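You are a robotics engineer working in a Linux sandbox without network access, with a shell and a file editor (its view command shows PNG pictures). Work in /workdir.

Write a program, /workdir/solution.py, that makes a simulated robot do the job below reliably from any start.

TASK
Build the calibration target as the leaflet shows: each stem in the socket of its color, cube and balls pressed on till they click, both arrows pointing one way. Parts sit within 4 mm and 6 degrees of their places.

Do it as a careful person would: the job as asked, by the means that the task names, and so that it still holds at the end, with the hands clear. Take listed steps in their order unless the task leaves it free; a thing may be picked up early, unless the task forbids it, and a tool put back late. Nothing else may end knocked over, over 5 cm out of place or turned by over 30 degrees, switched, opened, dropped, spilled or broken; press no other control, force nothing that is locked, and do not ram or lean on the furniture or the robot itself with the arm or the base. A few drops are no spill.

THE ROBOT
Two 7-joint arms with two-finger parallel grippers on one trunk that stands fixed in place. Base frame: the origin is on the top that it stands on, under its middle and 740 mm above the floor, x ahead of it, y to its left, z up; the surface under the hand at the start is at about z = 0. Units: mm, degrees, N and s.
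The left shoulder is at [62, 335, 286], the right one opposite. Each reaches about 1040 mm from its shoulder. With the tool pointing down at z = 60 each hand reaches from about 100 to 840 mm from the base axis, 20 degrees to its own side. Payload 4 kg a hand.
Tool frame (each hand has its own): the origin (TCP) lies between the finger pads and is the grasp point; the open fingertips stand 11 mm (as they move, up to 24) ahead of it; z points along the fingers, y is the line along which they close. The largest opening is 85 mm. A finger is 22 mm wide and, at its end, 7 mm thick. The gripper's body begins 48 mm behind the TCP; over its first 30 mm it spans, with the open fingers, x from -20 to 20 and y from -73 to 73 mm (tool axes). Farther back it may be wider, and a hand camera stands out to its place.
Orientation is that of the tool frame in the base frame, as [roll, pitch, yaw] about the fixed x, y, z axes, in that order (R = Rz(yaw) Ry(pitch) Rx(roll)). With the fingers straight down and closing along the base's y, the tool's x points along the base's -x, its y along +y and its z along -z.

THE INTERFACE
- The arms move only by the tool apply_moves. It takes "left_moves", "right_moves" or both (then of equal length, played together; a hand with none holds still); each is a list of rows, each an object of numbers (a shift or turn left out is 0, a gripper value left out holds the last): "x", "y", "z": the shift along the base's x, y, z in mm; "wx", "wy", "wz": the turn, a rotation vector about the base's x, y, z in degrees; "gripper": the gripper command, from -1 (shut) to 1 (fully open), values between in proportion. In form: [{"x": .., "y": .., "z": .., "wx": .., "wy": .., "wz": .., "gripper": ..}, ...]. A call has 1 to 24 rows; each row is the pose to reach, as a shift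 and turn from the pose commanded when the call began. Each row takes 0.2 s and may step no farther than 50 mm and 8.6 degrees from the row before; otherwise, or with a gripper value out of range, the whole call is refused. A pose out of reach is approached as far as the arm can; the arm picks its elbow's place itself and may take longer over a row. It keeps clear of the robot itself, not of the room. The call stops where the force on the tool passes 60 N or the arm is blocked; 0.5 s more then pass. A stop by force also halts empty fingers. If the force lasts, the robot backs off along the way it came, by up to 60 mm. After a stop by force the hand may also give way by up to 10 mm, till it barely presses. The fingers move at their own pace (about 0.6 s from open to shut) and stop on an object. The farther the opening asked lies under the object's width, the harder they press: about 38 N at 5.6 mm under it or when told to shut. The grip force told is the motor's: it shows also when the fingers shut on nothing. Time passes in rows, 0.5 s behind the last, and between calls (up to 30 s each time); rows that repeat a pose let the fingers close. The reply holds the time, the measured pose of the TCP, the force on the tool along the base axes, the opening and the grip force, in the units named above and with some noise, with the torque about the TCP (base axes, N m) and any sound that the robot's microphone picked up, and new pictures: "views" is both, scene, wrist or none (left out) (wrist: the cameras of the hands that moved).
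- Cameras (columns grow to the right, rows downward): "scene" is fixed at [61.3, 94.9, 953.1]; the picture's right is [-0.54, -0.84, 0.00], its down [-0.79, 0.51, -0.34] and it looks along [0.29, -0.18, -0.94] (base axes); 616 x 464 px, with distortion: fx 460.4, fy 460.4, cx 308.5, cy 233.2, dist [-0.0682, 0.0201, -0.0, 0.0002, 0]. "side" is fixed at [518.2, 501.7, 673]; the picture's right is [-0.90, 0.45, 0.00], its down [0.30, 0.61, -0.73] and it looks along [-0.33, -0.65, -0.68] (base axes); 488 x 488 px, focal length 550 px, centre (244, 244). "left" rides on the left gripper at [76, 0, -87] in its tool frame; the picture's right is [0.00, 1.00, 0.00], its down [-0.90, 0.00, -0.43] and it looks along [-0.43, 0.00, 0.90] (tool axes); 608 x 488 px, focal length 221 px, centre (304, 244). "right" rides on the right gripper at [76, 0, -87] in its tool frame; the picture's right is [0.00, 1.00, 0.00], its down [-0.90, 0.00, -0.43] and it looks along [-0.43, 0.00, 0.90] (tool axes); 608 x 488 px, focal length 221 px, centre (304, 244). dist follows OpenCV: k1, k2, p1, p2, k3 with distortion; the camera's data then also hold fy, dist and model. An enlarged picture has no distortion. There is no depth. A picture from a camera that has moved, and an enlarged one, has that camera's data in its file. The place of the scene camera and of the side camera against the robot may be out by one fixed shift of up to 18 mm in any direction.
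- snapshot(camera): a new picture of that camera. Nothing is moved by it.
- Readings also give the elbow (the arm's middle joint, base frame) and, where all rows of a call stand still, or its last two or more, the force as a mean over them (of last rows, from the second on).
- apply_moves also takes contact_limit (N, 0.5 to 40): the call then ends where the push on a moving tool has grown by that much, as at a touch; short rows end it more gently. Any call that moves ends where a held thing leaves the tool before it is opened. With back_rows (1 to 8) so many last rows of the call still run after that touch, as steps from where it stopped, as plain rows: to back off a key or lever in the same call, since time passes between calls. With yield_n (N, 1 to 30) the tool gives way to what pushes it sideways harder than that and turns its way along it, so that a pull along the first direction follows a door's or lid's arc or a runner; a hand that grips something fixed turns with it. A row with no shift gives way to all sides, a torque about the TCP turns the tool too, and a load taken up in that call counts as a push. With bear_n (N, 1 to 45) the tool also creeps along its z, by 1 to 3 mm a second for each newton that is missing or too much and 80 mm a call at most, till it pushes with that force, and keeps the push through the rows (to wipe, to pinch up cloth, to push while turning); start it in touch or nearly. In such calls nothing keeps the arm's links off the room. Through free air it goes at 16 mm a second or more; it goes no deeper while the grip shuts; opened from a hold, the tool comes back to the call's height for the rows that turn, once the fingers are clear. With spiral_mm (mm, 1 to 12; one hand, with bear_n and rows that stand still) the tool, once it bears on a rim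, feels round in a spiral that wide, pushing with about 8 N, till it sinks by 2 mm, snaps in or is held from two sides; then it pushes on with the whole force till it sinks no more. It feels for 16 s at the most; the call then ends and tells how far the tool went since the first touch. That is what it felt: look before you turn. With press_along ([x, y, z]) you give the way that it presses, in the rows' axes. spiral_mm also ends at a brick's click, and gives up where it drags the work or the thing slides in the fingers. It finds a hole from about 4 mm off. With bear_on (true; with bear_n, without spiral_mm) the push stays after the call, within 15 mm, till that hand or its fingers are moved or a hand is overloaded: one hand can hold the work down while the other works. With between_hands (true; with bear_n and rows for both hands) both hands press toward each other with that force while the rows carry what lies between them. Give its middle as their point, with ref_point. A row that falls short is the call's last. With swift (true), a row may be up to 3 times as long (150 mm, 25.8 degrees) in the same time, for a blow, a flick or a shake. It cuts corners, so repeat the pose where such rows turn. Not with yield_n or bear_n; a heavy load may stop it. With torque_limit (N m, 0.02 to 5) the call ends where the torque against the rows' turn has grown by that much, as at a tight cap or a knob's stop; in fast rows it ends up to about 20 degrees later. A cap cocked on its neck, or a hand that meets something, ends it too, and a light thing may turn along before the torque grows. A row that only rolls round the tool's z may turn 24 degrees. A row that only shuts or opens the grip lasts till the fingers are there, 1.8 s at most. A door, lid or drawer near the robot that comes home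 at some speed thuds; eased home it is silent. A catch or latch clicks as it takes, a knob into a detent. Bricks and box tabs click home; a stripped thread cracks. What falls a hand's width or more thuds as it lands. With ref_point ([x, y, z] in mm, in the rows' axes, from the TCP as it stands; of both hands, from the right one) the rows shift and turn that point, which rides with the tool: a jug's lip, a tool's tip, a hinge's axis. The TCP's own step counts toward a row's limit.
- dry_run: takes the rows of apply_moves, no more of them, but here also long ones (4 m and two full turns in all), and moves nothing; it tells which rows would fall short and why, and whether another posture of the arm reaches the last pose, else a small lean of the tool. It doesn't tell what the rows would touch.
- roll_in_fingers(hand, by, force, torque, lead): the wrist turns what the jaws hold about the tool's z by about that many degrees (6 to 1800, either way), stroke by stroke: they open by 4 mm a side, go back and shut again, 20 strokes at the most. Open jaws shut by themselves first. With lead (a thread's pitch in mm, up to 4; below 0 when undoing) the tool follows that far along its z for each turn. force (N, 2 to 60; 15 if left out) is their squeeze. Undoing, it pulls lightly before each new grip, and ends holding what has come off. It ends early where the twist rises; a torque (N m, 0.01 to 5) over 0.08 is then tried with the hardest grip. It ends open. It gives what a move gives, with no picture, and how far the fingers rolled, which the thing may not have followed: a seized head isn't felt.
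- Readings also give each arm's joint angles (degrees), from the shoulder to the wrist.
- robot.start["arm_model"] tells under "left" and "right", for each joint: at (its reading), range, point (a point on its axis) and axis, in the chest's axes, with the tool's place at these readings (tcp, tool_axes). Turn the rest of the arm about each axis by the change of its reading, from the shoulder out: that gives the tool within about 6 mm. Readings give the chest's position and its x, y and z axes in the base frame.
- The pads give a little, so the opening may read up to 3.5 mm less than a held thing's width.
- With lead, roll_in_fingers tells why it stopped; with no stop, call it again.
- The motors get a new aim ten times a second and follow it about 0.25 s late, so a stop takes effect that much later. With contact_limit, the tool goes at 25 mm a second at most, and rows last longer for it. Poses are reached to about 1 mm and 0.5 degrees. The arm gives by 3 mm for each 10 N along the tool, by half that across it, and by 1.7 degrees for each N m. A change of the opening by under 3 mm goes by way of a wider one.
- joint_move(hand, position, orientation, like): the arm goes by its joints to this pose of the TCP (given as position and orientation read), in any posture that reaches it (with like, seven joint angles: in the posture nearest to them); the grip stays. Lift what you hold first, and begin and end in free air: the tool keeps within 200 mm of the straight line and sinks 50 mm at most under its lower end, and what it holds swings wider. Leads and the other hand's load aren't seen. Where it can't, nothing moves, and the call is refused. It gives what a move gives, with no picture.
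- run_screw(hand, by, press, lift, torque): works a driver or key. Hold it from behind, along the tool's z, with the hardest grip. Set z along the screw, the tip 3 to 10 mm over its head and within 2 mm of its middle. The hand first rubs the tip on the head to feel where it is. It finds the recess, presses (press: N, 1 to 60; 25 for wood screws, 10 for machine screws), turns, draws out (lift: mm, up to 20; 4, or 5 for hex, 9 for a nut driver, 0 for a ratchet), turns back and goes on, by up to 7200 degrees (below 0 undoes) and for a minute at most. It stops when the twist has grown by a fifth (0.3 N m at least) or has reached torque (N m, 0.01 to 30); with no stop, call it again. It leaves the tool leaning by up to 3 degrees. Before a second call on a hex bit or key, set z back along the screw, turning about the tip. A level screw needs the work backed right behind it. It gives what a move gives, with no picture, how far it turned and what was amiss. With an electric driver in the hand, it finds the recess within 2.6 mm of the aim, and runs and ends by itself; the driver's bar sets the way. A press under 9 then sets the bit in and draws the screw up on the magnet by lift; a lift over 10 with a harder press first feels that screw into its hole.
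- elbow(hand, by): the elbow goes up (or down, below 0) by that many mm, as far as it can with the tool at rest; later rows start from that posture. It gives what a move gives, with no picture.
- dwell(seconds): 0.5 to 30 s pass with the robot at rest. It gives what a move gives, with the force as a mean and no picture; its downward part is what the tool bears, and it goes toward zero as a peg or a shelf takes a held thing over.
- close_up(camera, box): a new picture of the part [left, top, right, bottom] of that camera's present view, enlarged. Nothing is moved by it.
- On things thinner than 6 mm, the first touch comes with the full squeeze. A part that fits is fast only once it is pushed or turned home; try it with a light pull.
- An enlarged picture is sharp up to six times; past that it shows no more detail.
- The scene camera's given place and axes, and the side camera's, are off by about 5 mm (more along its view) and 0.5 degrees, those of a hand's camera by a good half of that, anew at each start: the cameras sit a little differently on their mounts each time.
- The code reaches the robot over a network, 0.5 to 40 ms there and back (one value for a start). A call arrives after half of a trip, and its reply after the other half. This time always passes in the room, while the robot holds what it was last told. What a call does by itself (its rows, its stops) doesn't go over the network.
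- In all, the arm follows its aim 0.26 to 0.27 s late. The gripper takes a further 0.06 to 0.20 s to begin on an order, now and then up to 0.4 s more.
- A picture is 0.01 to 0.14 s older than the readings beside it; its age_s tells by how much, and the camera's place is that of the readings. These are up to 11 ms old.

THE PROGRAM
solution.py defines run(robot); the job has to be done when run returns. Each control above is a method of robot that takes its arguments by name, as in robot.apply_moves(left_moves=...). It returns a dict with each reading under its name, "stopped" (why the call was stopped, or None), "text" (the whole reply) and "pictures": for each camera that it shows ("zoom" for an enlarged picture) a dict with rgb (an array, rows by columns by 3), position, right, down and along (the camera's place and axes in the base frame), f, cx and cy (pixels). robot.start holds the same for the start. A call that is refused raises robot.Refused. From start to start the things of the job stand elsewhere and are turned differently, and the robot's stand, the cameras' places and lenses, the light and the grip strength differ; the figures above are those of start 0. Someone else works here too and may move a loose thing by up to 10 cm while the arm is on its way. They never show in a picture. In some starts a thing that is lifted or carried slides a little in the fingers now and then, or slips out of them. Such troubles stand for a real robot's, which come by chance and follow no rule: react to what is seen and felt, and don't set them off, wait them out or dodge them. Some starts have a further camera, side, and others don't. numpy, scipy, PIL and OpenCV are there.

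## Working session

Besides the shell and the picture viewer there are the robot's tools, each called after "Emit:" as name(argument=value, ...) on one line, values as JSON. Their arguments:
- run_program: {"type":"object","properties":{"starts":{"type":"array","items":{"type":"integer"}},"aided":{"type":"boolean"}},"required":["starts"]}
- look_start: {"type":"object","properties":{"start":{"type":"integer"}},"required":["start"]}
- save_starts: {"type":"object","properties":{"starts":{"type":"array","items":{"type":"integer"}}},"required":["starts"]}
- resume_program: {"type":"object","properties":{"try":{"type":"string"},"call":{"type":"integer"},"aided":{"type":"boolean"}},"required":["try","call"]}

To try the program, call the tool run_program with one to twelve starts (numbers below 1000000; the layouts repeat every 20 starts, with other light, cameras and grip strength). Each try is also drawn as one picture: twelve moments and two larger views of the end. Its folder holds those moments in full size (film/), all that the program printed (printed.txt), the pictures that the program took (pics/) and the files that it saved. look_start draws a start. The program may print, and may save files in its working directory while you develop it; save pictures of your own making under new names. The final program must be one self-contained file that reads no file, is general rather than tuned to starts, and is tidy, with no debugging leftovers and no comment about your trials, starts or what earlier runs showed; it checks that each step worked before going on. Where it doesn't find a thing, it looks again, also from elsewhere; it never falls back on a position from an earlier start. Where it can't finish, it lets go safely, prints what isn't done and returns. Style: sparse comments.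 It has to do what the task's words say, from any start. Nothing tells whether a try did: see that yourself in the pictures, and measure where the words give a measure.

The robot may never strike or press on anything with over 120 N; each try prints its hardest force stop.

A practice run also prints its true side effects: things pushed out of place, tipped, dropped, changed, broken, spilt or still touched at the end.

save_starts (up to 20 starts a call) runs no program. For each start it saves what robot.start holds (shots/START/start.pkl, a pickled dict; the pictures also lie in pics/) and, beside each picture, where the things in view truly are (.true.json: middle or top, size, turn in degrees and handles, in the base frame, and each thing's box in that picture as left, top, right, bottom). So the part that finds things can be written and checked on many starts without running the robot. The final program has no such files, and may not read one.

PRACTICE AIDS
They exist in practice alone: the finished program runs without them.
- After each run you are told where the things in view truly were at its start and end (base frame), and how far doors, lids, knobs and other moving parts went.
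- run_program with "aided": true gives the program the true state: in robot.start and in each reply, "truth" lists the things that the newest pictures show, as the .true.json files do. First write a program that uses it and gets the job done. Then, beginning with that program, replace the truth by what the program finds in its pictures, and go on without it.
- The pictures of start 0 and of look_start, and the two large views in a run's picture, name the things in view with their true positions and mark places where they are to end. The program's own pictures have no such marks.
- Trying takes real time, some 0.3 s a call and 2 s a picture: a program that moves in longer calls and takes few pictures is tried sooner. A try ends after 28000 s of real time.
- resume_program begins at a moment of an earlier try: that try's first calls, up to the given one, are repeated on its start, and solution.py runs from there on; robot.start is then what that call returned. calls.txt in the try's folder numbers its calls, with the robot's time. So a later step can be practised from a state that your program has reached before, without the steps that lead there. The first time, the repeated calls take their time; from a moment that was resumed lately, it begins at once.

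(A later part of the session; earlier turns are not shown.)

```bash
cd /workdir/dev; cat src/00_head.py src/10_vision.py src/15_find.py
```

```text
"""Builds the calibration target in the leaflet's order: cube, stems, balls.

Units are mm, degrees and N. A pose is a 4x4 matrix in the robot's base frame.
"""
import math
import re
from collections import Counter
from contextlib import suppress
from functools import partial
from itertools import cycle, product

import cv2
import numpy as np
from scipy.spatial.transform import Rotation

# The base: origin on the table under its middle, x along its arrow.
DISC_RADIUS, DISC_TOP = 88.0, 13.0
SOCKET_RADIUS, SOCKET_BORE, SOCKET_TOP = 11.0, 4.2, 32.0
SOCKETS = {"blue": (-48, -50), "green": (-52, 46), "yellow": (34, 60), "red": (40, -56)}
POST_TOP, PEG_TOP = 34.0, 46.0

# The parts: origin in the middle of the lower end, z up, the cube's x along its arrow.
CUBE_SIDE, CUBE_BORE = 40.0, 10.4
STEM_LENGTH = {"blue": 124.0, "green": 104.0, "yellow": 84.0, "red": 64.0}
STEM_RADIUS, FOOT_RADIUS, FOOT_LENGTH, PIN_RADIUS, PIN_LENGTH = 5.92, 4.0, 16.0, 3.0, 8.0
HOLDER_TOP = 22.0
BALL_RADIUS, BALL_MIDDLE, COLLAR_RADIUS = 12.5, 18.5, 9.0

FLOORS = (0.0, DISC_TOP, HOLDER_TOP)
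UPRIGHT = 8.0
X, Y, Z = np.eye(3)


class Trouble(Exception):
    """A step did not work; it may be tried again."""


# ---------------------------------------------------------------- geometry

def pose(position=(0, 0, 0), axes=np.eye(3)):
    result = np.eye(4)
    result[:3, :3], result[:3, 3] = axes, position
    return result


def shift(x=0.0, y=0.0, z=0.0):
    return pose((x, y, z))


def turn(x=0.0, y=0.0, z=0.0):
    return pose(axes=Rotation.from_rotvec([x, y, z], degrees=True).as_matrix())


def nudge(step):
    return shift(*step[:3]) @ turn(*step[3:])


def inverse(frame):
    return pose(-frame[:3, 3] @ frame[:3, :3], frame[:3, :3].T)


def apply(frame, points):
    return np.asarray(points, float) @ frame[:3, :3].T + frame[:3, 3]


def difference(start, end):
    """Shift and rotation vector, along the base axes, that lead from start to end."""
    spin = Rotation.from_matrix(end[:3, :3] @ start[:3, :3].T).as_rotvec(degrees=True)
    return np.r_[end[:3, 3] - start[:3, 3], spin]


def gap(start, end):
    step = difference(start, end)
    return np.linalg.norm(step[:3]), np.linalg.norm(step[3:])


def unit(vectors):
    return vectors / np.maximum(np.linalg.norm(vectors, axis=-1, keepdims=True), 1e-9)


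def wrap(angle):
    return (angle + 180) % 360 - 180


def heading(vector):
    return math.degrees(math.atan2(vector[1], vector[0]))


def slant_of(direction):
    return math.degrees(math.acos(np.clip(direction[2], -1, 1)))


def lean(frame):
    return slant_of(frame[:3, 2])


def slanted(point, yaw, slant):
    """A frame whose z leans by slant toward the direction yaw."""
    return pose(point) @ turn(z=yaw) @ turn(y=slant)


def flat(point, yaw=0.0, z=0.0):
    return shift(point[0], point[1], z) @ turn(z=yaw)


def hand_pose(point, yaw, pitch=0.0):
    """Fingers down, camera on the side that yaw names; pitch leans the wrist to that side."""
    return slanted(point, yaw, pitch) @ turn(x=180)


# ---------------------------------------------------------------- pictures

class View:
    def __init__(self, picture, frame=None, balance=1.0):
        self.rgb = picture["rgb"]
        self.smooth = cv2.GaussianBlur(self.rgb.astype(np.float32), (0, 0), 0.9)
        self.size = np.array(self.rgb.shape[1::-1])
        self.focal = np.array([picture["f"], picture.get("fy", picture["f"])])
        self.centre = np.array([picture["cx"], picture["cy"]]) - 0.5
        self.bend = np.array(picture.get("dist", (0, 0)), float)[:2]
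        self.frame = self.given_frame(picture) if frame is None else frame
        self.balance = balance

    @staticmethod
    def given_frame(picture):
        axes = np.array([picture["right"], picture["down"], picture["along"]]).T
        return pose(picture["position"], Rotation.from_matrix(axes).as_matrix())

    @property
    def eye(self):
        return self.frame[:3, 3]

    def stretch(self, plane):
        square = np.minimum((plane ** 2).sum(-1, keepdims=True), 4)
        return 1 + self.bend[0] * square + self.bend[1] * square ** 2

    def project(self, points):
        local = (np.asarray(points, float) - self.eye) @ self.frame[:3, :3]
        plane = local[..., :2] / np.maximum(local[..., 2:], 1e-3)
        return self.centre + self.focal * plane * self.stretch(plane)

    def scale(self, point):
        """Pixels per mm at that point."""
        return self.focal[0] / max((point - self.eye) @ self.frame[:3, 2], 1.0)

    def inside(self, pixels, margin=1):
        return ((pixels >= margin) & (pixels <= self.size - 1 - margin)).all(-1)

    def sample(self, pixels, image=None):
        image = self.smooth if image is None else image
        grid = np.clip(pixels, -9, 9999).astype(np.float32)
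        grid = grid if grid.ndim == 3 else grid[None]
        values = cv2.remap(image, grid[..., 0], grid[..., 1], cv2.INTER_LINEAR,
                           borderMode=cv2.BORDER_REPLICATE)
        return values if np.ndim(pixels) == 3 else values[0]


# ---------------------------------------------------------------- outlines
# An outline lists visible edge points in the part's frame. Each row holds the point,
# the tangent, the outward direction and the tone: 1 where the inside is the brighter
# side, -1 where it is the darker, 0 where it may be either.

def edge_rows(points, tangents, outward, tone):
    points, tangents, outward = np.broadcast_arrays(points, tangents, outward)
    return np.c_[points, tangents, outward, np.full(len(points), tone)]


def ring(centre, radius, tone=0, count=40, axis=Z):
    first = unit(np.cross(axis, X if abs(axis[0]) < 0.9 else Y))
    angles = np.arange(count)[:, None] * 2 * np.pi / count
    outward = np.cos(angles) * first + np.sin(angles) * np.cross(axis, first)
    return edge_rows(centre + radius * outward, np.cross(axis, outward), outward, tone)


def line(start, end, outward, tone=0, count=10):
    share = (np.arange(count)[:, None] + 1) / (count + 1)
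    return edge_rows(start + share * (end - start), unit(end - start), outward, tone)


def polygon(corners, tone, spacing):
    """The corners run anticlockwise in the plane z = 0."""
    corners = np.c_[corners, np.zeros(len(corners))]
    return np.vstack([line(a, b, unit(np.cross(b - a, Z)), tone, int(np.linalg.norm(b - a) / spacing) + 1)
                      for a, b in zip(corners, np.roll(corners, -1, 0))])


def placed(frame, rows):
    axes = frame[:3, :3].T
    return np.c_[apply(frame, rows[:, :3]), rows[:, 3:6] @ axes, rows[:, 6:9] @ axes, rows[:, 9]]


def flanks(eye, radius, low, high, count):
    rows, distance = [np.zeros((0, 10))], np.hypot(*eye[:2])
    if distance > 1.5 * radius:
        for angle in math.atan2(eye[1], eye[0]) + np.array([-1, 1]) * math.acos(radius / distance):
            outward = np.array([math.cos(angle), math.sin(angle), 0])
            rows.append(line(radius * outward + low * Z, radius * outward + high * Z, outward, 0, count))
    return np.vstack(rows)


def cylinder(eye, radius, low, high, count):
    """Both rims and both flanks, hidden stretches included."""
    rims = [ring(z * Z, radius, 0, 32) for z in (low, high)]
    return np.vstack([*rims, flanks(eye, radius, low, high, count)])


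def unhidden(rows, eye, girth):
    """Drops what a turned body, of radius girth(z), hides from the eye."""
    steps = np.geomspace(0.6, 60, 28)[:, None, None]
    path = rows[:, :3] + steps * unit(eye - rows[:, :3])
    return rows[~(np.hypot(path[..., 0], path[..., 1]) < girth(path[..., 2]) - 0.08).any(0)]


def stem_girth(length, z):
    shoulder = length - PIN_LENGTH
    profile = [(0, FOOT_RADIUS - 1), (1, FOOT_RADIUS), (FOOT_LENGTH, FOOT_RADIUS),
               (FOOT_LENGTH + 0.4, STEM_RADIUS), (shoulder - 0.5, STEM_RADIUS), (shoulder - 0.1, STEM_RADIUS - 0.5),
               (shoulder, PIN_RADIUS), (length - 1, PIN_RADIUS), (length, PIN_RADIUS - 1)]
    return np.interp(z, *zip(*profile), left=0, right=0)


def stem_outline(length, eye, above=0.0):
    shoulder = length - PIN_LENGTH
    rows = np.vstack([cylinder(eye, FOOT_RADIUS, 1.0, FOOT_LENGTH, 8),
                      cylinder(eye, STEM_RADIUS, FOOT_LENGTH + 0.4, shoulder - 0.5, 24),
                      cylinder(eye, PIN_RADIUS, shoulder, length - 1.0, 5)])
    return unhidden(rows[rows[:, 2] >= above], eye, partial(stem_girth, length))


def ball_girth(z):
    sphere = np.sqrt(np.maximum(BALL_RADIUS ** 2 - (z - BALL_MIDDLE) ** 2, 0))
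    return np.maximum(sphere, COLLAR_RADIUS * ((z > 0) & (z < BALL_MIDDLE)))


def sphere_outline(eye, middle=BALL_MIDDLE * Z):
    share = BALL_RADIUS / np.linalg.norm(eye - middle)
    axis = unit(eye - middle)
    return ring(middle + BALL_RADIUS * share * axis, BALL_RADIUS * math.sqrt(1 - share ** 2), 0, 60, axis)


def ball_outline(eye):
    seam = BALL_MIDDLE - math.sqrt(BALL_RADIUS ** 2 - COLLAR_RADIUS ** 2)
    rows = [sphere_outline(eye), cylinder(eye, COLLAR_RADIUS, 0.0, seam, 6), ring(0 * Z, COLLAR_RADIUS, 0, 45)]
    return unhidden(np.vstack(rows), eye, ball_girth)


def square(side, tone):
    return polygon(side / 2 * np.array([(1, 1), (-1, 1), (-1, -1), (1, -1)]), tone, 2.0)


CODE_SQUARE = square(28.24, -1)
CUBE_ARROW = polygon([(12, 0), (-1, 10.3), (-1, 3.6), (-11, 3.6), (-11, -3.6), (-1, -3.6), (-1, -10.3)], 1, 2.0)
CUBE_BOTTOM = np.vstack([square(CUBE_SIDE, 1), square(CUBE_BORE, -1)])
CUBE_FACES = [(turn(), np.vstack([CODE_SQUARE, CUBE_ARROW])), (turn(x=180), CUBE_BOTTOM),
              *((turn(z=yaw) @ turn(y=90), CODE_SQUARE) for yaw in range(0, 360, 90))]


def cube_outline(eye):
    rows = [np.zeros((0, 10))]
    for face, pattern in CUBE_FACES:
        frame = shift(z=CUBE_SIDE / 2) @ face @ shift(z=CUBE_SIDE / 2 + 0.3)
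        if unit(eye - frame[:3, 3]) @ frame[:3, 2] > 0.25:
            rows.append(placed(frame, pattern))
    return np.vstack(rows)


def base_outline(eye, empty=tuple(SOCKETS)):
    rows = []
    for colour, (x, y) in SOCKETS.items():
        rows.append(ring(np.array([x, y, SOCKET_TOP]), SOCKET_RADIUS, 1, 36))
        if colour in empty:
            rows.append(ring(np.array([x, y, SOCKET_TOP]), SOCKET_BORE, -1, 28))
    rim = ring(DISC_TOP * Z, DISC_RADIUS, -1, 90)
    rows.append(rim[((eye - rim[:, :3]) * rim[:, 6:9]).sum(1) < 0])
    return np.vstack(rows)


# ---------------------------------------------------------------- fitting outlines to edges

def in_picture(view, rows):
    """Pixels and outward picture normals of an outline in the base frame."""
    pixels = view.project(rows[:, :3])
    tangents = view.project(rows[:, :3] + 0.05 * rows[:, 3:6]) - pixels
    normals = unit(tangents[:, ::-1] * (1, -1))
    outward = view.project(rows[:, :3] + 0.05 * rows[:, 6:9]) - pixels
    return pixels, normals * np.where((normals * outward).sum(1) < 0, -1, 1)[:, None]


def contrast(inner, outer, tone):
    """Relative strength of an edge of the expected tone."""
    step = inner - outer
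    strength = np.where(tone == 0, np.linalg.norm(step, axis=-1) / 1.4,
                        tone * (inner.max(-1) - outer.max(-1)))
    return strength / (0.5 * (inner + outer).mean(-1) + 40)


def nearest_edges(view, rows, reach):
    """For each outline point: the edge pixel, the normal, its offset and whether there is an edge."""
    pixels, normals = in_picture(view, rows)
    span = max(3.0, reach * view.scale(rows[:, :3].mean(0)))
    offsets = np.arange(-math.ceil(span) - 1, math.ceil(span) + 1.1, 0.5)
    profile = view.sample(pixels[:, None] + offsets[:, None] * normals[:, None])
    inner, outer, offsets = profile[:, :-4], profile[:, 4:], offsets[2:-2]
    strength = contrast(inner, outer, rows[:, 9:])
    peak = (strength[:, 1:-1] >= strength[:, :-2]) & (strength[:, 1:-1] > strength[:, 2:])
    merit = peak * np.sqrt(np.maximum(strength[:, 1:-1], 0)) * np.exp(-(offsets[1:-1] / span) ** 2)
    best = merit.argmax(1) + 1
    index = np.arange(len(rows))
    slope = np.linalg.norm(inner - outer, axis=-1)
    before, at, after = (slope[index, best + k] for k in (-1, 0, 1))
    offset = offsets[best] + 0.25 * np.clip((before - after) / np.minimum(before - 2 * at + after, -1e-6), -2, 2)
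    found = (merit.max(1) > 0) & (strength[index, best] > 0.035) & view.inside(pixels, 3)
    return pixels + offset[:, None] * normals, normals, offset, found


def solve(misses, start, spread, tolerance, worth):
    """Robust least squares with a prior about zero; all the misses count as worth independent ones."""
    values = start.copy()
    for _ in range(2):
        miss = misses(values)
        slopes = np.array([(misses(values + 1e-3 * e) - miss) / 1e-3 for e in np.eye(len(values))]).T
        weights = worth / max(len(miss), worth) / (1 + (miss / tolerance) ** 2) ** 1.5 / 0.3 ** 2
        normal = slopes.T @ (slopes * weights[:, None]) + np.diag(spread ** -2.0)
        values -= np.linalg.solve(normal, slopes.T @ (weights * miss) + values / spread ** 2)
    return values


def fit(views, outline, place, spread, reach, start=0.0):
    """Fits the values of place(values, view), a part's pose, to the views' edges.

    Gives the values and the share of the outline that lies on edges.
    """
    spread = np.maximum(np.asarray(spread, float), 1e-3)
    values = np.zeros(len(spread)) + start
    reaches = np.r_[np.geomspace(reach, 0.4, 5), 0.4]
    for step, width in enumerate(reaches):
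        marks, hits = [], [np.zeros(1)]
        for view in views:
            frame = place(values, view)
            rows = outline(apply(inverse(frame), view.eye))
            if len(rows):
                edges, normals, offsets, found = nearest_edges(view, placed(frame, rows), width)
                scale = view.scale(frame[:3, 3])
                marks.append((view, rows[found, :3], edges[found], normals[found] / scale))
                hits.append(found & (np.abs(offsets) < max(1.2, 0.25 * scale)))
        if step == len(reaches) - 1 or not marks:
            return values, np.concatenate(hits).mean()

        def misses(trial):
            return np.concatenate([((view.project(apply(place(trial, view), points)) - edges) * normals).sum(1)
                                   for view, points, edges, normals in marks])

        values = solve(misses, values, spread, 0.4 * width, 20 * len(views) ** 2)


def locate(views, outline, guess, spread, reach=2.0, about=None):
    """Refines a part's pose; spread bounds its shifts and turns in the frame about."""
    about = guess if about is None else about
    rest = inverse(about) @ guess

    def place(values, _view=None):
        return about @ nudge(values) @ rest

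    values, support = fit(views, outline, place, spread, reach)
    return place(values), support


def share_on_edges(view, outline, frame):
    return locate([view], outline, frame, np.zeros(6), 0.4)[1]


def merits(view, outline, guesses, blur):
    """How well each guess's outline lies on the picture's edges, at a coarse scale."""
    width = max(1.0, blur * view.scale(guesses[0][:3, 3]))
    image = cv2.GaussianBlur(view.smooth, (0, 0), 0.5 * width)
    result, rows, seen_from = [], None, None
    for guess in guesses:
        eye = apply(inverse(guess), view.eye)
        if rows is None or unit(eye) @ seen_from < 0.995:
            rows, seen_from = outline(eye), unit(eye)
        if not len(rows):
            result.append(0.0)
            continue
        pixels, normals = in_picture(view, placed(guess, rows))
        inner, outer = view.sample(np.array([pixels - width * normals, pixels + width * normals]), image)
        strength = np.clip(contrast(inner, outer, rows[:, 9]), -0.3, 0.3) * view.inside(pixels)
        result.append(strength.sum() / (len(rows) + 10))
    return np.array(result)


def likeliest(views, outline, guesses, blur, count=3):
    total = sum(merits(view, outline, guesses, blur) for view in views)
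    return [guesses[i] for i in np.argsort(total)[::-1][:count]]


def search(views, outline, guesses, spread, radius, step, middle=0 * Z):
    """The pose within the radius of any guess that fits the pictures best, and its support."""
    offsets = np.arange(-radius, radius + 0.1, step)
    around = [shift(x, y) @ guess for guess in guesses for x, y in product(offsets, repeat=2)]
    fits = [locate(views, outline, guess, spread, step, pose(apply(guess, middle)))
            for guess in guesses[:1] + likeliest(views, outline, around, step / 2)]
    return max(fits, key=lambda found: found[1])


def find_sphere(views, middles):
    """The one of those points round which the views show the sharpest rim of a ball."""
    total, centre = 0, middles.mean(0)
    for view in views:
        rows = sphere_outline(view.eye - centre, 0 * Z)
        width = max(1.0, 0.75 * view.scale(centre))
        across = width * in_picture(view, placed(pose(centre), rows))[1]
        along = across[:, ::-1] * (1, -1)
        pixels = view.project(middles[:, None] + rows[:, :3])
        core, inner, outer, beyond, left, right = (
            view.sample(pixels + step) for step in (-3 * across, -across, across, 3 * across, -along, along))
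        sharpness = (contrast(inner, outer, 0) - contrast(left, right, 0)
                     - (contrast(core, inner, 0) + contrast(outer, beyond, 0)) / 2)
        total = total + (np.tanh(np.maximum(sharpness, 0) / 0.08) * view.inside(pixels)).mean(1)
    return middles[total.argmax()]


# ---------------------------------------------------------------- finding things on the table

CELL, TALLEST = 2.5, 270
GRID = np.stack(np.meshgrid(np.arange(-250, 850, CELL), np.arange(-750, 750, CELL), indexing="ij"), -1)
TABLE_COLOUR = np.array([186.0, 173.0, 150.0])
HUES = {"red": (0.88, 0.48, 0.12), "yellow": (0.2, 0.98, 0.3),
        "green": (-0.9, 0.44, 0.1), "blue": (-0.44, -0.9, 0.15)}


def ramp(values, low, high):
    return np.clip((values - low) / (high - low), 0, 1).astype(np.float32)


def on_level(points, z):
    return np.concatenate([points[..., :2], np.full_like(points[..., :1], z)], -1)


def round_mean(layer, inner, outer):
    steps = CELL * np.arange(-int(outer / CELL), int(outer / CELL) + 1)
    radius = np.hypot(*np.meshgrid(steps, steps))
    kernel = ((radius >= inner) & (radius <= outer)).astype(np.float32)
    return cv2.filter2D(layer, -1, kernel / kernel.sum())


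def tints(rgb):
    """Light, redness and warmth, on a log scale."""
    red, green, blue = np.moveaxis(np.log(rgb + 8), -1, 0)
    return np.array([(red + green + blue) / 3, red - green, (red + green) / 2 - blue], np.float32)


def coloured(view, name):
    """How surely each pixel has that colour."""
    _, redness, warmth = tints(view.smooth * view.balance)
    x, y, floor = HUES[name]
    return ramp(x * redness + y * warmth - 2 * np.abs(x * warmth - y * redness), floor, floor + 0.25)


def white_balance(view):
    """Gains that give the table, the warmest of the common tints, its usual colour."""
    pixels = view.project(on_level(GRID[100:300:2, 120:480:2], 0))
    samples = view.sample(pixels[view.inside(pixels)])
    light, _, warmth = tints(samples)
    lit = light > np.percentile(light, 90) - 0.7
    levels = np.arange(-1, 1, 0.01)
    counts = (np.abs(warmth[lit] - levels[:, None]) < 0.02).sum(1)
    level = levels[counts >= 0.35 * counts.max()][-1]
    return TABLE_COLOUR / np.median(samples[lit & (np.abs(warmth - level + 0.01) < 0.04)], 0)


class Overview:
    """A wide picture, read for colours and laid out over the table."""

    def __init__(self, view):
        self.view = view
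        view.balance = white_balance(view)
        self.light, redness, warmth = tints(view.smooth * view.balance) - tints(TABLE_COLOUR)[:, None, None]
        self.coolness = -warmth
        self.table = ramp(np.hypot(redness, warmth), 0.075, 0.05) * ramp(self.light, -1.1, -0.9)
        self.ground = np.zeros(GRID.shape[:2], np.float32)
        self.unexplained = np.ones_like(self.light)

    def discount(self, base, columns):
        """Lets the base count as bare ground and blanks the things in those columns."""
        self.ground = np.float32(np.linalg.norm(GRID - base[:2, 3], axis=-1) < DISC_RADIUS + 8)
        for x, y, radius, top in columns:
            point = np.array([x, y, top])
            cv2.circle(self.unexplained, self.view.project(point).round().astype(int).tolist(),
                       int(min(radius * self.view.scale(point), 99)) + 3, 0, -1)

    def layer(self, image, z, grid=GRID):
        pixels = self.view.project(on_level(grid, z))
        return self.view.sample(pixels, image) * self.view.inside(pixels)

    def bare_around(self, z, inner, outer):
        return round_mean(np.maximum(self.layer(self.table, z), self.ground), inner, outer)

    def slight(self, z):
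        """Where there is nothing as large as the leaflet."""
        return round_mean(np.float32(self.bare_around(z, 0, 55) < 0.01), 0, 52) <= 0.002

    @property
    def cool(self):
        return ramp(self.coolness, 0.04, 0.11) * ramp(self.coolness, 0.3, 0.24) * self.unexplained


def peaks(score, least, apart=28.0, count=8):
    """Grid indices of the highest separate peaks."""
    score, found = score.copy(), []
    while len(found) < count and score.max() > least:
        found.append(np.unravel_index(score.argmax(), score.shape))
        score[np.linalg.norm(GRID - GRID[found[-1]], axis=-1) < apart] = 0
    return found


def agreed(scores):
    """Sums the cameras' scores, allowing for their small errors."""
    return sum(0.5 * score + 0.5 * round_mean(cv2.dilate(score, np.ones((7, 7))), 0, 6) for score in scores)


def find_base(overviews):
    best, found = 1.8, None
    for overview in overviews:
        layers = {name: round_mean(overview.layer(coloured(overview.view, name), SOCKET_TOP), 0, 9)
                  for name in SOCKETS}
        gaps = round_mean(overview.layer(overview.table, DISC_TOP), DISC_RADIUS - 16, DISC_RADIUS - 2)
        for yaw in range(0, 360, 4):
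            score = -4 * gaps
            for name, socket in SOCKETS.items():
                cells = np.round(apply(turn(z=yaw), (*socket, 0))[:2] / CELL).astype(int)
                score += np.roll(np.minimum(1.5 * layers[name], 0.9 + 0.1 * layers[name]), -cells, (0, 1))
            if score.max() > best:
                best, found = score.max(), flat(GRID[np.unravel_index(score.argmax(), score.shape)], yaw)
    return found


def line_up(scene, *others):
    """Shifts the scene camera to agree with the others about the base; gives its pose if it could."""
    base, *seen = (find_base([overview]) for overview in (scene, *others))
    seen = [frame[:3, 3] for frame in seen if base is not None and frame is not None and gap(base, frame)[0] < 40]
    if not seen:
        return None
    scene.view.frame = pose(np.clip(np.mean(seen, 0) - base[:3, 3], -25, 25)) @ scene.view.frame
    return scene.view.frame


def find_cubes(overviews):
    """Poses of code faces on the table; the turn is known to a quarter only."""
    steps = CELL / 3 * np.arange(-34, 35)
    x, y = np.meshgrid(steps, steps, indexing="ij")
    yaws, scores = np.arange(0, 90, 7.5), []
    layers = [(overview.layer(np.exp(overview.light), CUBE_SIDE), ramp(overview.bare_around(20, 35, 50), 0.2, 0.6))
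              for overview in overviews]
    for yaw in np.radians(yaws):
        size = np.maximum(abs(x * math.cos(yaw) + y * math.sin(yaw)), abs(y * math.cos(yaw) - x * math.sin(yaw)))
        margin, frame = (cv2.resize(np.float32((size > low) & (size < high)), (23, 23), interpolation=cv2.INTER_AREA)
                         for low, high in ((15, 19), (10, 13)))
        views = []
        for layer, free in layers:
            means = [cv2.filter2D(layer, -1, part / part.sum()) for part in (margin, frame)]
            spread = cv2.filter2D(layer ** 2, -1, margin / margin.sum()) - means[0] ** 2
            views.append(free * ramp(means[0] - means[1] - np.sqrt(np.maximum(spread, 0)), 0.05, 0.6))
        scores.append(agreed(views))
    scores = np.array(scores)
    return [flat(GRID[at], yaws[scores[:, at[0], at[1]].argmax()]) for at in peaks(scores.max(0), 0.25, 50.0)]


def find_stems(overviews, colour):
    length, scores = STEM_LENGTH[colour], []
    foot = HOLDER_TOP - FOOT_LENGTH
    for overview in overviews:
        image = coloured(overview.view, colour) * overview.unexplained
        body = np.mean([overview.layer(image, z) for z in np.linspace(HOLDER_TOP + 4, foot + length - 12, 5)], 0)
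        scores.append(overview.slight(HOLDER_TOP) * ramp(round_mean(body, 0, 4) - round_mean(body, 12, 16), 0.15, 0.8))
    return [flat(GRID[at], z=foot) for at in peaks(agreed(scores), 0.25, 45.0)]


def find_fallen_stems(overviews, colour):
    layers = [overview.layer(coloured(overview.view, colour) * overview.unexplained, 12) * overview.slight(12)
              for overview in overviews]
    reach = STEM_LENGTH[colour] / 2
    score = sum(round_mean(layer, 0, reach) + round_mean(layer, 0, reach / 2) / 2 for layer in layers) * reach / 10
    return [slanted((*GRID[at], 12), 0, 90) @ shift(z=-reach) for at in peaks(score, 0.2, 70.0, 4)]


def find_balls(overviews):
    scores = [ramp(round_mean(overview.layer(overview.cool * ramp(overview.light, -0.9, -0.6), BALL_MIDDLE), 0, 10), 0.45, 0.9)
              * ramp(overview.bare_around(BALL_MIDDLE, 17, 24), 0.5, 0.85) * (1 - overview.ground)
              for overview in overviews]
    return [flat(GRID[at]) for at in peaks(agreed(scores), 0.55, 24.0)]


def find_pale_things(overviews, z, radius):
    scores = []
    for overview in overviews:
        layer = overview.layer(overview.cool * np.exp(np.minimum(overview.light, 0)), z)
        around = np.sqrt(np.maximum(round_mean(layer ** 2, 1.28 * radius, 1.76 * radius), 0))
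        scores.append(overview.slight(z) * ramp(round_mean(layer, 0, 0.72 * radius) - around, 0.05, 0.45))
    return [flat(GRID[at]) for at in peaks(agreed(scores), 0.3, 1.9 * radius)]


def look_up(layer, points):
    cells = np.round((np.asarray(points)[..., :2] - GRID[0, 0]) / CELL).astype(int)
    return layer[tuple(np.clip(cells, 0, np.array(layer.shape) - 1).T)]


def bare_table(overviews):
    return np.max([overview.layer(overview.table, 0) for overview in overviews], 0)


def table_depth(overviews):
    """How far each place lies inside the table's edge, where there may be a wall."""
    _, patches = cv2.connectedComponents(np.uint8(round_mean(bare_table(overviews), 0, 15) > 0.9))
    largest = patches == np.bincount(patches[patches > 0], minlength=1).argmax()
    table = cv2.fillConvexPoly(np.zeros(largest.shape, np.uint8), cv2.convexHull(cv2.findNonZero(np.uint8(largest))), 1)
    return CELL * cv2.distanceTransform(table, cv2.DIST_L2, 5)


def clutter(overviews, grid, radius, levels):
    """Columns (x, y, radius, top) that enclose whatever no picture shows to be free."""
    solid, top = np.ones(grid.shape[:2], bool), np.zeros(grid.shape[:2])
    for z in levels:
        for overview in overviews:
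            solid &= overview.layer(overview.table, z, grid) < 0.5
        top[solid] = z + 5
    return np.c_[grid[top > 0], np.full((top > 0).sum(), radius), top[top > 0]]


def distances(columns, others):
    """How far each column stands from the nearest of the others."""
    return np.linalg.norm(columns[:, None, :2] - others[:, :2], axis=-1).min(1)
```

```bash
cd /workdir/dev; cat src/20_arm.py src/30_parts.py
```

```text
# ---------------------------------------------------------------- the arms

CAMERA_AXES = Rotation.from_matrix([[0, -0.9028, -0.4301], [1, 0, 0], [0, -0.4301, 0.9028]]).as_matrix()
CAMERA_MOUNT = pose((76.3, 0, -86.7), CAMERA_AXES)
ROW_KEYS, MOST_ROWS = ("x", "y", "z", "wx", "wy", "wz"), 24
FULL_WIDTH, WRIST_LENGTH = 85.0, 309.5
PARK_POSTURE = [-8, 7, 0, 86, 0, 87, 99]
TIPS, FINGERS = 12, 18


def block(*ranges):
    return list(product(*(np.linspace(low, high, math.ceil((high - low) / 14) + 1) for low, high in ranges)))


# Palm, camera, the two boxes on the wrist and the wrist itself.
HAND_BODY = np.vstack([block((-20, 20), (-60, 60), (-78, -48)), block((63, 97), (-17, 17), (-116, -82)),
                       block((-55, -36), (-18, 18), (-120, -80)), block((40, 75), (-45, 45), (-160, -140)),
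                       *(ring(z * Z, 38.0 if z > -150 else 45.0, 0, 18)[:, :3] for z in range(-98, -300, -15))])


def hand_points(width):
    """Points on a hand with that opening, in the tool frame; the first TIPS lie on its fingertips."""
    inner, tip = width / 2, math.sqrt(57 ** 2 - ((width - 12) / 2) ** 2) - 32.7
    edges = [(11, inner, tip), (11, inner + 7, tip), (11, inner + 14, 5), (18, inner + 30, -20),
             (18, inner / 2 + 48, -45), (20, 70, -68)]
    return np.vstack([[(a * x, b * y, z) for x, y, z in edges for a in (1, 0, -1) for b in (1, -1)], HAND_BODY])


def twist_between(start, end):
    """The turn about the vertical that brings start nearest to end."""
    _, _, z, w = Rotation.from_matrix(end[:3, :3] @ start[:3, :3].T).as_quat()
    return wrap(2 * math.degrees(math.atan2(z, w)))


def blend(start, end, share, twist):
    rest = difference(start, turn(z=-twist) @ end)[3:]
    axes = (turn(z=share * twist) @ turn(*share * rest) @ start)[:3, :3]
    return pose(start[:3, 3] + share * (end[:3, 3] - start[:3, 3]), axes)


def glide(start, end, speed, twist):
    """Row poses that ease in and out; speed is in mm per row."""
    angle = abs(twist) + gap(start, turn(z=-twist) @ end)[1]
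    length = max(gap(start, end)[0] / speed, angle / 8.3)
    steps = [0.5, 0.4, 0.12] if length > 0.3 else [1.0]
    while sum(steps) < length:
        steps.insert(1, 1.0)
    return [blend(start, end, share, twist) for share in np.cumsum(steps) / sum(steps)]


def raised(frame, z):
    return shift(z=max(0.0, z - frame[2, 3])) @ frame


class Arm:
    def __init__(self, robot, name, readings, over_table):
        self.robot, self.name, self.readings = robot, name, readings
        self.side = 1 if name == "left" else -1
        chest = pose(readings["chest position"], np.array(readings["chest axes"]).T)
        self.shoulder = apply(chest, robot.start["arm_model"][name]["point"][1])
        self.park = over_table(hand_pose((420, 380 * self.side, 380), -90 * self.side))
        self.mount, self.balance = CAMERA_MOUNT, 1.0
        self.aim = self.pose
        self.sounds = []

    @property
    def pose(self):
        axes = Rotation.from_euler("xyz", self.readings[f"{self.name}_orientation"], degrees=True).as_matrix()
        return pose(self.readings[f"{self.name}_position"], axes)

    @property
    def width(self):
        return float(self.readings[f"{self.name}_width"])

    @property
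    def force(self):
        return np.array(self.readings[f"{self.name}_wrist_force"], float)

    def to_wrist(self, tool):
        return apply(tool, -WRIST_LENGTH * Z) - self.shoulder

    def wind(self, tool):
        """Roughly the angle of the last joint."""
        return wrap(heading(tool[:3, 0]) - heading(self.to_wrist(tool)))

    def twist(self, start, end):
        """The turn about the vertical that keeps the last joint off its ends."""
        shortest = twist_between(start, end)
        swing = wrap(heading(self.to_wrist(end)) - heading(self.to_wrist(start)))
        if abs(shortest) < 15 and abs(swing) < 15:
            return shortest
        return shortest + 360 * round((self.wind(end) - self.wind(start) + swing - shortest) / 360)

    def sweep(self, start, end):
        """Close-set poses on the way from start to end."""
        twist = self.twist(start, end)
        distance, angle = gap(start, end)
        shares = np.linspace(0, 1, int(distance / 20 + max(abs(twist), angle) / 15) + 2)
        return [blend(start, end, share, twist) for share in shares]

    def strain(self, tool):
        """A cost that grows as the hand leans and as the arm nears its limits."""
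        reach, wind, tilt = np.linalg.norm(self.to_wrist(tool)), abs(self.wind(tool)), 180 - lean(tool)
        if not 248 < reach < 728 or wind > 160 or tilt > 62:
            return math.inf
        return (max(0, 290 - reach, reach - 620) / 4) ** 2 + (max(0, wind - 60) / 6) ** 2 + tilt * (8 + tilt / 5)

    def take(self, reply):
        self.readings.update(reply)
        for line in reply["text"].lower().splitlines():
            if line.startswith("heard"):
                self.sounds += re.findall("snap|click|pop", line)

    @property
    def popped(self):
        return self.sounds[-1:] == ["pop"]

    def rows(self, poses, width=None):
        grip = {} if width is None else {"gripper": float(np.clip(2 * width / FULL_WIDTH - 1, -1, 1))}
        rows, spin = [], np.zeros(3)
        for frame in poses:
            step = difference(self.aim, frame)
            # A turn past half a round must go on the same way.
            step[3:] = spin = min(step[3:], step[3:] - 360 * unit(step[3:]), key=lambda way: np.linalg.norm(way - spin))
            rows.append(dict(zip(ROW_KEYS, step.tolist()), **grip))
        return {f"{self.name}_moves": rows}

    def play(self, poses, width=None, **options):
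        """One call; gives why it was stopped, if it was."""
        self.take(self.robot.apply_moves(**self.rows(poses, width), **options))
        distance, angle = gap(poses[-1], self.pose)
        self.aim = poses[-1] if distance < 1.8 and angle < 1.0 and not self.readings["stopped"] else self.pose
        return self.readings["stopped"]

    def move(self, target, speed=45.0, width=None, **options):
        for _ in range(5):
            poses = glide(self.aim, target, speed, self.twist(self.aim, target))
            poses = poses if len(poses) <= MOST_ROWS else poses[:16]
            if self.play(poses, width, **options):
                raise Trouble(f"the {self.name} arm was stopped: {self.readings['stopped']}")
            if np.linalg.norm(self.force) > 15:
                self.play([pose(np.clip(0.4 * self.force, -20, 20)) @ self.pose] * 2)
                raise Trouble(f"the {self.name} hand has met something")
            distance, angle = gap(target, self.pose)
            if distance < 2.5 and angle < 1.5:
                return
            if "out of reach" in self.readings["text"] and max(gap(poses[-1], self.pose)) > 4:
                break
        raise Trouble(f"the {self.name} arm falls short")

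    def settle(self, target):
        """Takes out what is left of the error across the way down."""
        for _ in range(3):
            error = difference(self.pose, target)[:3]
            if np.hypot(*error[:2]) > 0.5:
                self.play([pose(0.6 * error) @ self.aim] * 2)

    def push(self, depth, force):
        """Slowly down until the push has grown by that force."""
        drops = np.linspace(0, depth, min(MOST_ROWS, int(depth / 1.5) + 1) + 1)[1:]
        return self.play([shift(z=-drop) @ self.aim for drop in drops], contact_limit=force)

    def can_follow(self, waypoints):
        sweeps = [self.sweep(*leg) for leg in zip([self.aim, *waypoints], waypoints)]
        stride = sum(map(len, sweeps)) // (MOST_ROWS - len(sweeps)) + 1
        poses = [frame for sweep in sweeps for frame in sweep[:0:-stride][::-1]]
        try:
            return "fall short" not in self.robot.dry_run(**self.rows(poses))["text"]
        except self.robot.Refused:
            return False

    def swing_to_park(self):
        """Goes by the joints, which also brings the arm into its usual posture."""
        with suppress(Trouble):
            self.move(raised(self.aim, self.park[2, 3]))
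        angles = Rotation.from_matrix(self.park[:3, :3]).as_euler("xyz", degrees=True)
        with suppress(self.robot.Refused):
            self.take(self.robot.joint_move(hand=self.name, position=self.park[:3, 3].tolist(),
                                            orientation=angles.tolist(), like=PARK_POSTURE))
            self.aim = self.pose

    @property
    def parked(self):
        return gap(self.pose, self.park)[0] < 10

    @property
    def wound_up(self):
        return max(np.abs(self.readings[f"{self.name}_joint angles"][:5:2])) > (50 if self.parked else 115)

    def near_park(self, points):
        """Whether any of the points is where this hand waits."""
        offsets = points - self.park[:3, 3]
        return ((np.hypot(*offsets[:, :2].T) < 130) & (offsets[:, 2] > -55)).any()

    def grip(self, width):
        self.play([self.aim] * 2, width)

    def look(self, point=None, radius=0.0):
        """A picture of the hand's camera, enlarged around the point if one is given."""
        if point is None:
            picture = self.robot.snapshot(camera=self.name)["pictures"][self.name]
        else:
            wide = View(self.robot.start["pictures"][self.name], self.pose @ self.mount)
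            half = np.maximum(1.15 * radius * wide.scale(point), wide.size / 12)
            middle = wide.project(point)
            box = np.r_[np.clip(middle - half, 0, wide.size - 40), np.clip(middle + half, 40, wide.size)]
            picture = self.robot.close_up(camera=self.name, box=box.round().astype(int).tolist())["pictures"]["zoom"]
        tool = pose(self.pose[:3, 3], View.given_frame(picture)[:3, :3] @ CAMERA_AXES.T)
        return View(picture, tool @ self.mount, self.balance)


# ---------------------------------------------------------------- the parts

PITCHES = (0, 12, -12, 22, -22, 33, -33, 45, -45)


class Part:
    """A part is gripped at the height hold, which then lies depth ahead of the TCP; it sinks in by stroke."""

    spins = range(0, 360, 15)
    clicks = stands = True
    least_support = 0.5

    def __init__(self, name, seat):
        self.name, self.seat = name, seat
        self.pose = self.home = self.arm = self.held = self.gripped = None
        self.failed_grasps, self.surroundings = [], np.zeros((0, 4))
        self.doubtful = self.done = False
        self.tries = 0

    @property
    def opening(self):
        return self.span + 12 if self.doubtful else self.width + 23

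    @property
    def give(self):
        """How far closing fingers may shift and turn it."""
        return np.minimum(self.slack, 0.6) if lean(self.pose) < UPRIGHT else (0.6, 0.6, 0.2, 0.3, 0.3, 1.0)

    def take(self, arm, frame, home):
        self.arm, self.held, self.gripped, self.home = arm, inverse(arm.pose) @ frame, arm.width, home
        self.surroundings, self.tries = self.surroundings[:0], 0

    def middle(self, frame):
        return apply(frame, self.height / 2 * Z)

    def spine(self):
        return np.linspace(0, self.height, int(self.height / 14) + 2)[:, None] * Z

    def columns(self):
        points = apply(self.pose, self.spine())
        tops = points[:, 2] + self.radius * (lean(self.pose) > 30)
        return np.c_[points[:, :2], np.full(len(points), self.radius), tops]

    def hull(self):
        """Points on the part's outside."""
        return np.vstack([self.spine() + self.radius * side for side in (X, Y, -X, -Y)])

    def headings(self, frame, _loosely):
        return range(0, 360, 15) if lean(frame) < UPRIGHT else heading(frame[:3, 2]) + np.array([0, 180])

    def holds(self, _loosely):
        """Pairs of a height on the part and a sidestep of the pads."""
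        return [(self.hold, 0)]

    def grasps(self, frame, loosely=False):
        """Hand poses round the part in that pose; a loose grasp need only serve to move it."""
        tips = hand_points(self.width)[:TIPS]
        for (hold, sidestep), yaw, pitch in product(self.holds(loosely), self.headings(frame, loosely), PITCHES):
            point = apply(frame, hold * Z)
            floor = frame[2, 3] + 2.5 if lean(frame) < UPRIGHT else max(point[2] - self.width / 2, 0) + 1.5
            tool = hand_pose(point, yaw, pitch) @ shift(x=sidestep, z=-self.depth)
            yield shift(z=max(0, floor - apply(tool, tips)[:, 2].min())) @ tool

    def lying(self, point, yaw):
        return slanted((*point, self.width / 2), yaw, 90) @ shift(z=-self.hold)

    def find_fallen(self, overviews):
        return find_pale_things(overviews, self.hold, self.radius)

    def attitudes(self, place):
        return [place]

    def resting(self, view, guess):
        """The upright pose near the guess that fits the picture best, and its support."""
        return search([view], self.shown, self.attitudes(guess), self.slack, 6, 2, self.hold * Z)

    def shown(self, eye):
        return self.outline(eye)

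    def recognise(self, views, spot, seat):
        """The pose near the spot, in any attitude, that fits the pictures best, and its support."""
        guesses, fits = self.guesses(views, spot, seat), []
        for guess in (likeliest(views, self.outline, guesses, 0.6, 12) if guesses else []) + [seat]:
            outline = self.shown if lean(guess) < UPRIGHT else self.outline
            frame, support = locate(views, outline, guess, (2, 2, 2, 4, 4, 4), 2.0, pose(apply(guess, self.hold * Z)))
            fits.append((support, frame, outline))
        _, frame, outline = max(fits, key=lambda found: found[0])
        return frame, np.median([locate([view], outline, frame, (0.4, 0.4, 0.4, 1, 1, 1), 1.0)[1] for view in views])

    def close_up(self, arm, frame):
        return arm.look(apply(frame, 0.6 * self.height * Z), max(self.view_radius, 0.45 * self.height))


class Cube(Part):
    width = span = height = CUBE_SIDE
    radius, hold, depth, stroke = 26.0, 20.0, 12.0, PEG_TOP - POST_TOP
    spins, seat_view = (0,), 95
    slack, play, view_radius = (3, 3, 0, 0, 0, 5), (0.5, 0.5, 3, 1, 1, 2), 40
    outline = staticmethod(cube_outline)
    find = staticmethod(find_cubes)

    def __init__(self):
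        super().__init__("cube", shift(z=POST_TOP))

    def headings(self, frame, _loosely):
        axis = min(frame[:3, :3].T, key=lambda direction: abs(direction[2]))
        return heading(axis) + np.arange(0, 360, 90)

    def attitudes(self, place):
        return [place @ turn(z=yaw) for yaw in range(0, 360, 90)]

    def resting(self, view, guess):
        frame, support = super().resting(view, guess)
        return frame, min(support, share_on_edges(view, lambda eye: CUBE_ARROW, frame @ shift(z=CUBE_SIDE + 0.3)))

    def guesses(self, views, spot, _seat):
        """Poses it may have near the spot: first its upper face is found."""
        heights = [spot[2] + self.hold] + [floor + CUBE_SIDE for floor in FLOORS[:2]]
        level = [flat(spot, yaw, z) for z in heights for yaw in range(0, 90, 10)]
        leaning = [slanted((*spot[:2], CUBE_SIDE + 5), yaw, 25) for yaw in range(0, 360, 10)]
        faces = [search(views, lambda eye: pattern, guesses, (3, 3, 5, 10, 10, 5), 20, 4)[0]
                 for pattern, guesses in product((CODE_SQUARE, CUBE_BOTTOM), (level, leaning))]
        return [face @ shift(z=-self.hold) @ pose(axes=axes) @ shift(z=-self.hold)
                for face, axes in product(faces, Rotation.create_group("O").as_matrix())]


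class Stem(Part):
    width = span = 2 * STEM_RADIUS
    radius, depth, stroke = STEM_RADIUS, 4.5, FOOT_LENGTH
    clicks, stands, seat_view = False, False, 50
    slack, play, view_radius = (3, 3, 0, 0.5, 0.5, 0), (0.5, 0.5, 2, 0.4, 0.4, 0), 35

    def __init__(self, colour):
        super().__init__(f"{colour} stem", shift(*SOCKETS[colour], SOCKET_TOP - FOOT_LENGTH))
        self.colour, self.height = colour, STEM_LENGTH[colour]
        self.hold = self.height - 22.5

    def outline(self, eye):
        return stem_outline(self.height, eye)

    def shown(self, eye):
        return stem_outline(self.height, eye, FOOT_LENGTH + 1)

    def find(self, overviews):
        return find_stems(overviews, self.colour)

    def find_fallen(self, overviews):
        return find_fallen_stems(overviews, self.colour)

    def holds(self, loosely):
        return [(hold, 0) for hold in np.arange(self.hold, FOOT_LENGTH + 4, -10)[:None if loosely else 1]]

    def guesses(self, views, spot, seat):
        """Poses it may have near the spot, along the line of points that all views show in its colour."""
        steps = np.arange(-100, 100, 2.0)
        points = np.stack(np.meshgrid(spot[0] + steps, spot[1] + steps, np.arange(-8, 140, 2.0)), -1)
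        points = points.reshape(len(steps) ** 2, -1, 3)
        votes = np.min([view.sample(view.project(points), coloured(view, self.colour)) for view in views], 0)
        in_socket = (np.linalg.norm(points[..., :2] - seat[:2, 3], axis=-1) < 18) & (points[..., 2] < SOCKET_TOP + 12)
        points = points[(votes > 0.5) & ~in_socket]
        if len(points) < 20:
            return []
        pairs = np.random.default_rng(0).choice(points, (200, 2))
        lines = [np.linalg.norm(np.cross(points - a, unit(b - a + 1e-6)), axis=1) for a, b in pairs]
        body = points[max(lines, key=lambda off: (off < 4).sum()) < 13]
        middle = body.mean(0)
        axis = np.linalg.svd(body - middle, full_matrices=False)[2][0]
        rough = [slanted(middle, heading(axis) + yaw, slant_of(axis) + slant)
                 for yaw, slant in product((0, -6, 6), (0, -8, 8, -16, 16))]
        rough += [slanted((*middle[:2], floor + STEM_RADIUS), heading(axis), 90) for floor in FLOORS]
        half = (self.height - FOOT_LENGTH - PIN_LENGTH) / 2 - 3
        frame, _ = search(views, lambda eye: flanks(eye, STEM_RADIUS, -half, half, 24), rough, (3, 3, 5, 5, 5, 5), 2, 2)
        middle, axis = frame[:3, 3], frame[:3, 2]
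        return [slanted(middle, heading(way), slant_of(way)) @ shift(z=along - self.height / 2)
                for way in (axis, -axis) for along in np.arange(-45, 45.1, 1.5)]


class Ball(Part):
    width = 2 * BALL_RADIUS
    span = height = BALL_MIDDLE + BALL_RADIUS
    radius, hold, depth, stroke = BALL_RADIUS, BALL_MIDDLE, 9.0, PIN_LENGTH
    slack, play, view_radius = (3, 3, 0, 0, 0, 0), (0.7, 0.7, 3, 1, 1, 0), 28
    seat_view, lying_slant, least_support = 32, 78.5, 0.55
    outline = staticmethod(ball_outline)
    find = staticmethod(find_balls)

    def __init__(self, stem):
        super().__init__(f"ball on the {stem.name}", stem.seat @ shift(z=stem.height - PIN_LENGTH))
        self.stem = stem

    def holds(self, loosely):
        return [(self.height / 2, sidestep) for sidestep in (0, 4, -4)] if loosely else [(self.hold, 0)]

    def headings(self, frame, loosely):
        return range(0, 360, 15) if loosely else super().headings(frame, loosely)

    def lying(self, point, yaw):
        """One that stands on its head is only tipped so far that it topples."""
        slant = max(self.lying_slant, lean(self.pose) - 45)
        return slanted((*point, BALL_RADIUS), yaw, slant) @ shift(z=-BALL_MIDDLE)

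    def guesses(self, views, spot, _seat):
        """Poses it may have near the spot: first its sphere is found."""
        heights = [spot[2] + 3] + [floor + rise for floor in FLOORS for rise in (BALL_RADIUS, BALL_MIDDLE)]
        steps = np.arange(-30, 30.1, 1.5)
        middle = find_sphere(views, np.array(list(product(spot[0] + steps, spot[1] + steps, heights))))
        middle, _ = locate(views, partial(sphere_outline, middle=0 * Z), pose(middle), (1, 1, 3, 0, 0, 0), 1.5)
        standing = min(abs(middle[2, 3] - BALL_MIDDLE - floor) for floor in FLOORS) < 2
        attitudes = [(0, 0)] * int(standing) + list(product(range(0, 360, 10), (45, self.lying_slant, 110, 145)))
        frames = [slanted(middle[:3, 3], yaw, slant) for yaw, slant in attitudes]
        frames += [shift(x, y) @ slanted((*middle[:2, 3], floor + BALL_RADIUS), 0, 180)
                   for floor, x, y in product(FLOORS, *[np.arange(-6, 6.1, 1.5)] * 2)]
        return [frame @ shift(z=-BALL_MIDDLE) for frame in frames]


def overlaps(points, columns):
    """For each point and column: how far the point lies inside the column's side and under its top."""
    low, high = points[:, :2].min(0) - 50, points[:, :2].max(0) + 50
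    reach = np.linalg.norm(np.clip(columns[:, :2], low, high) - columns[:, :2], axis=1)
    near = columns[reach < columns[:, 2]]
    side = near[:, 2] - np.hypot(points[:, :1] - near[:, 0], points[:, 1:2] - near[:, 1])
    return side, near[:, 3] - points[:, 2:]


def intrusion(points, columns):
    """How deep each of a hand's points lies in the columns; all but the fingertips keep off the table too."""
    depth = np.minimum(*overlaps(points, columns)).max(1, initial=-99)
    depth[TIPS:] = np.maximum(depth[TIPS:], 5 - points[TIPS:, 2])
    return depth


def crowding(depth):
    return (np.clip(np.sort(depth)[-8:] + 12, 0, 40) ** 2).sum() / 4


def headroom(points, columns, margin=18.0):
    """How far the points have to rise to clear the columns."""
    side, under = overlaps(points, columns)
    return max(under[side > -margin].max(initial=-99), -points[:, 2].min())
```

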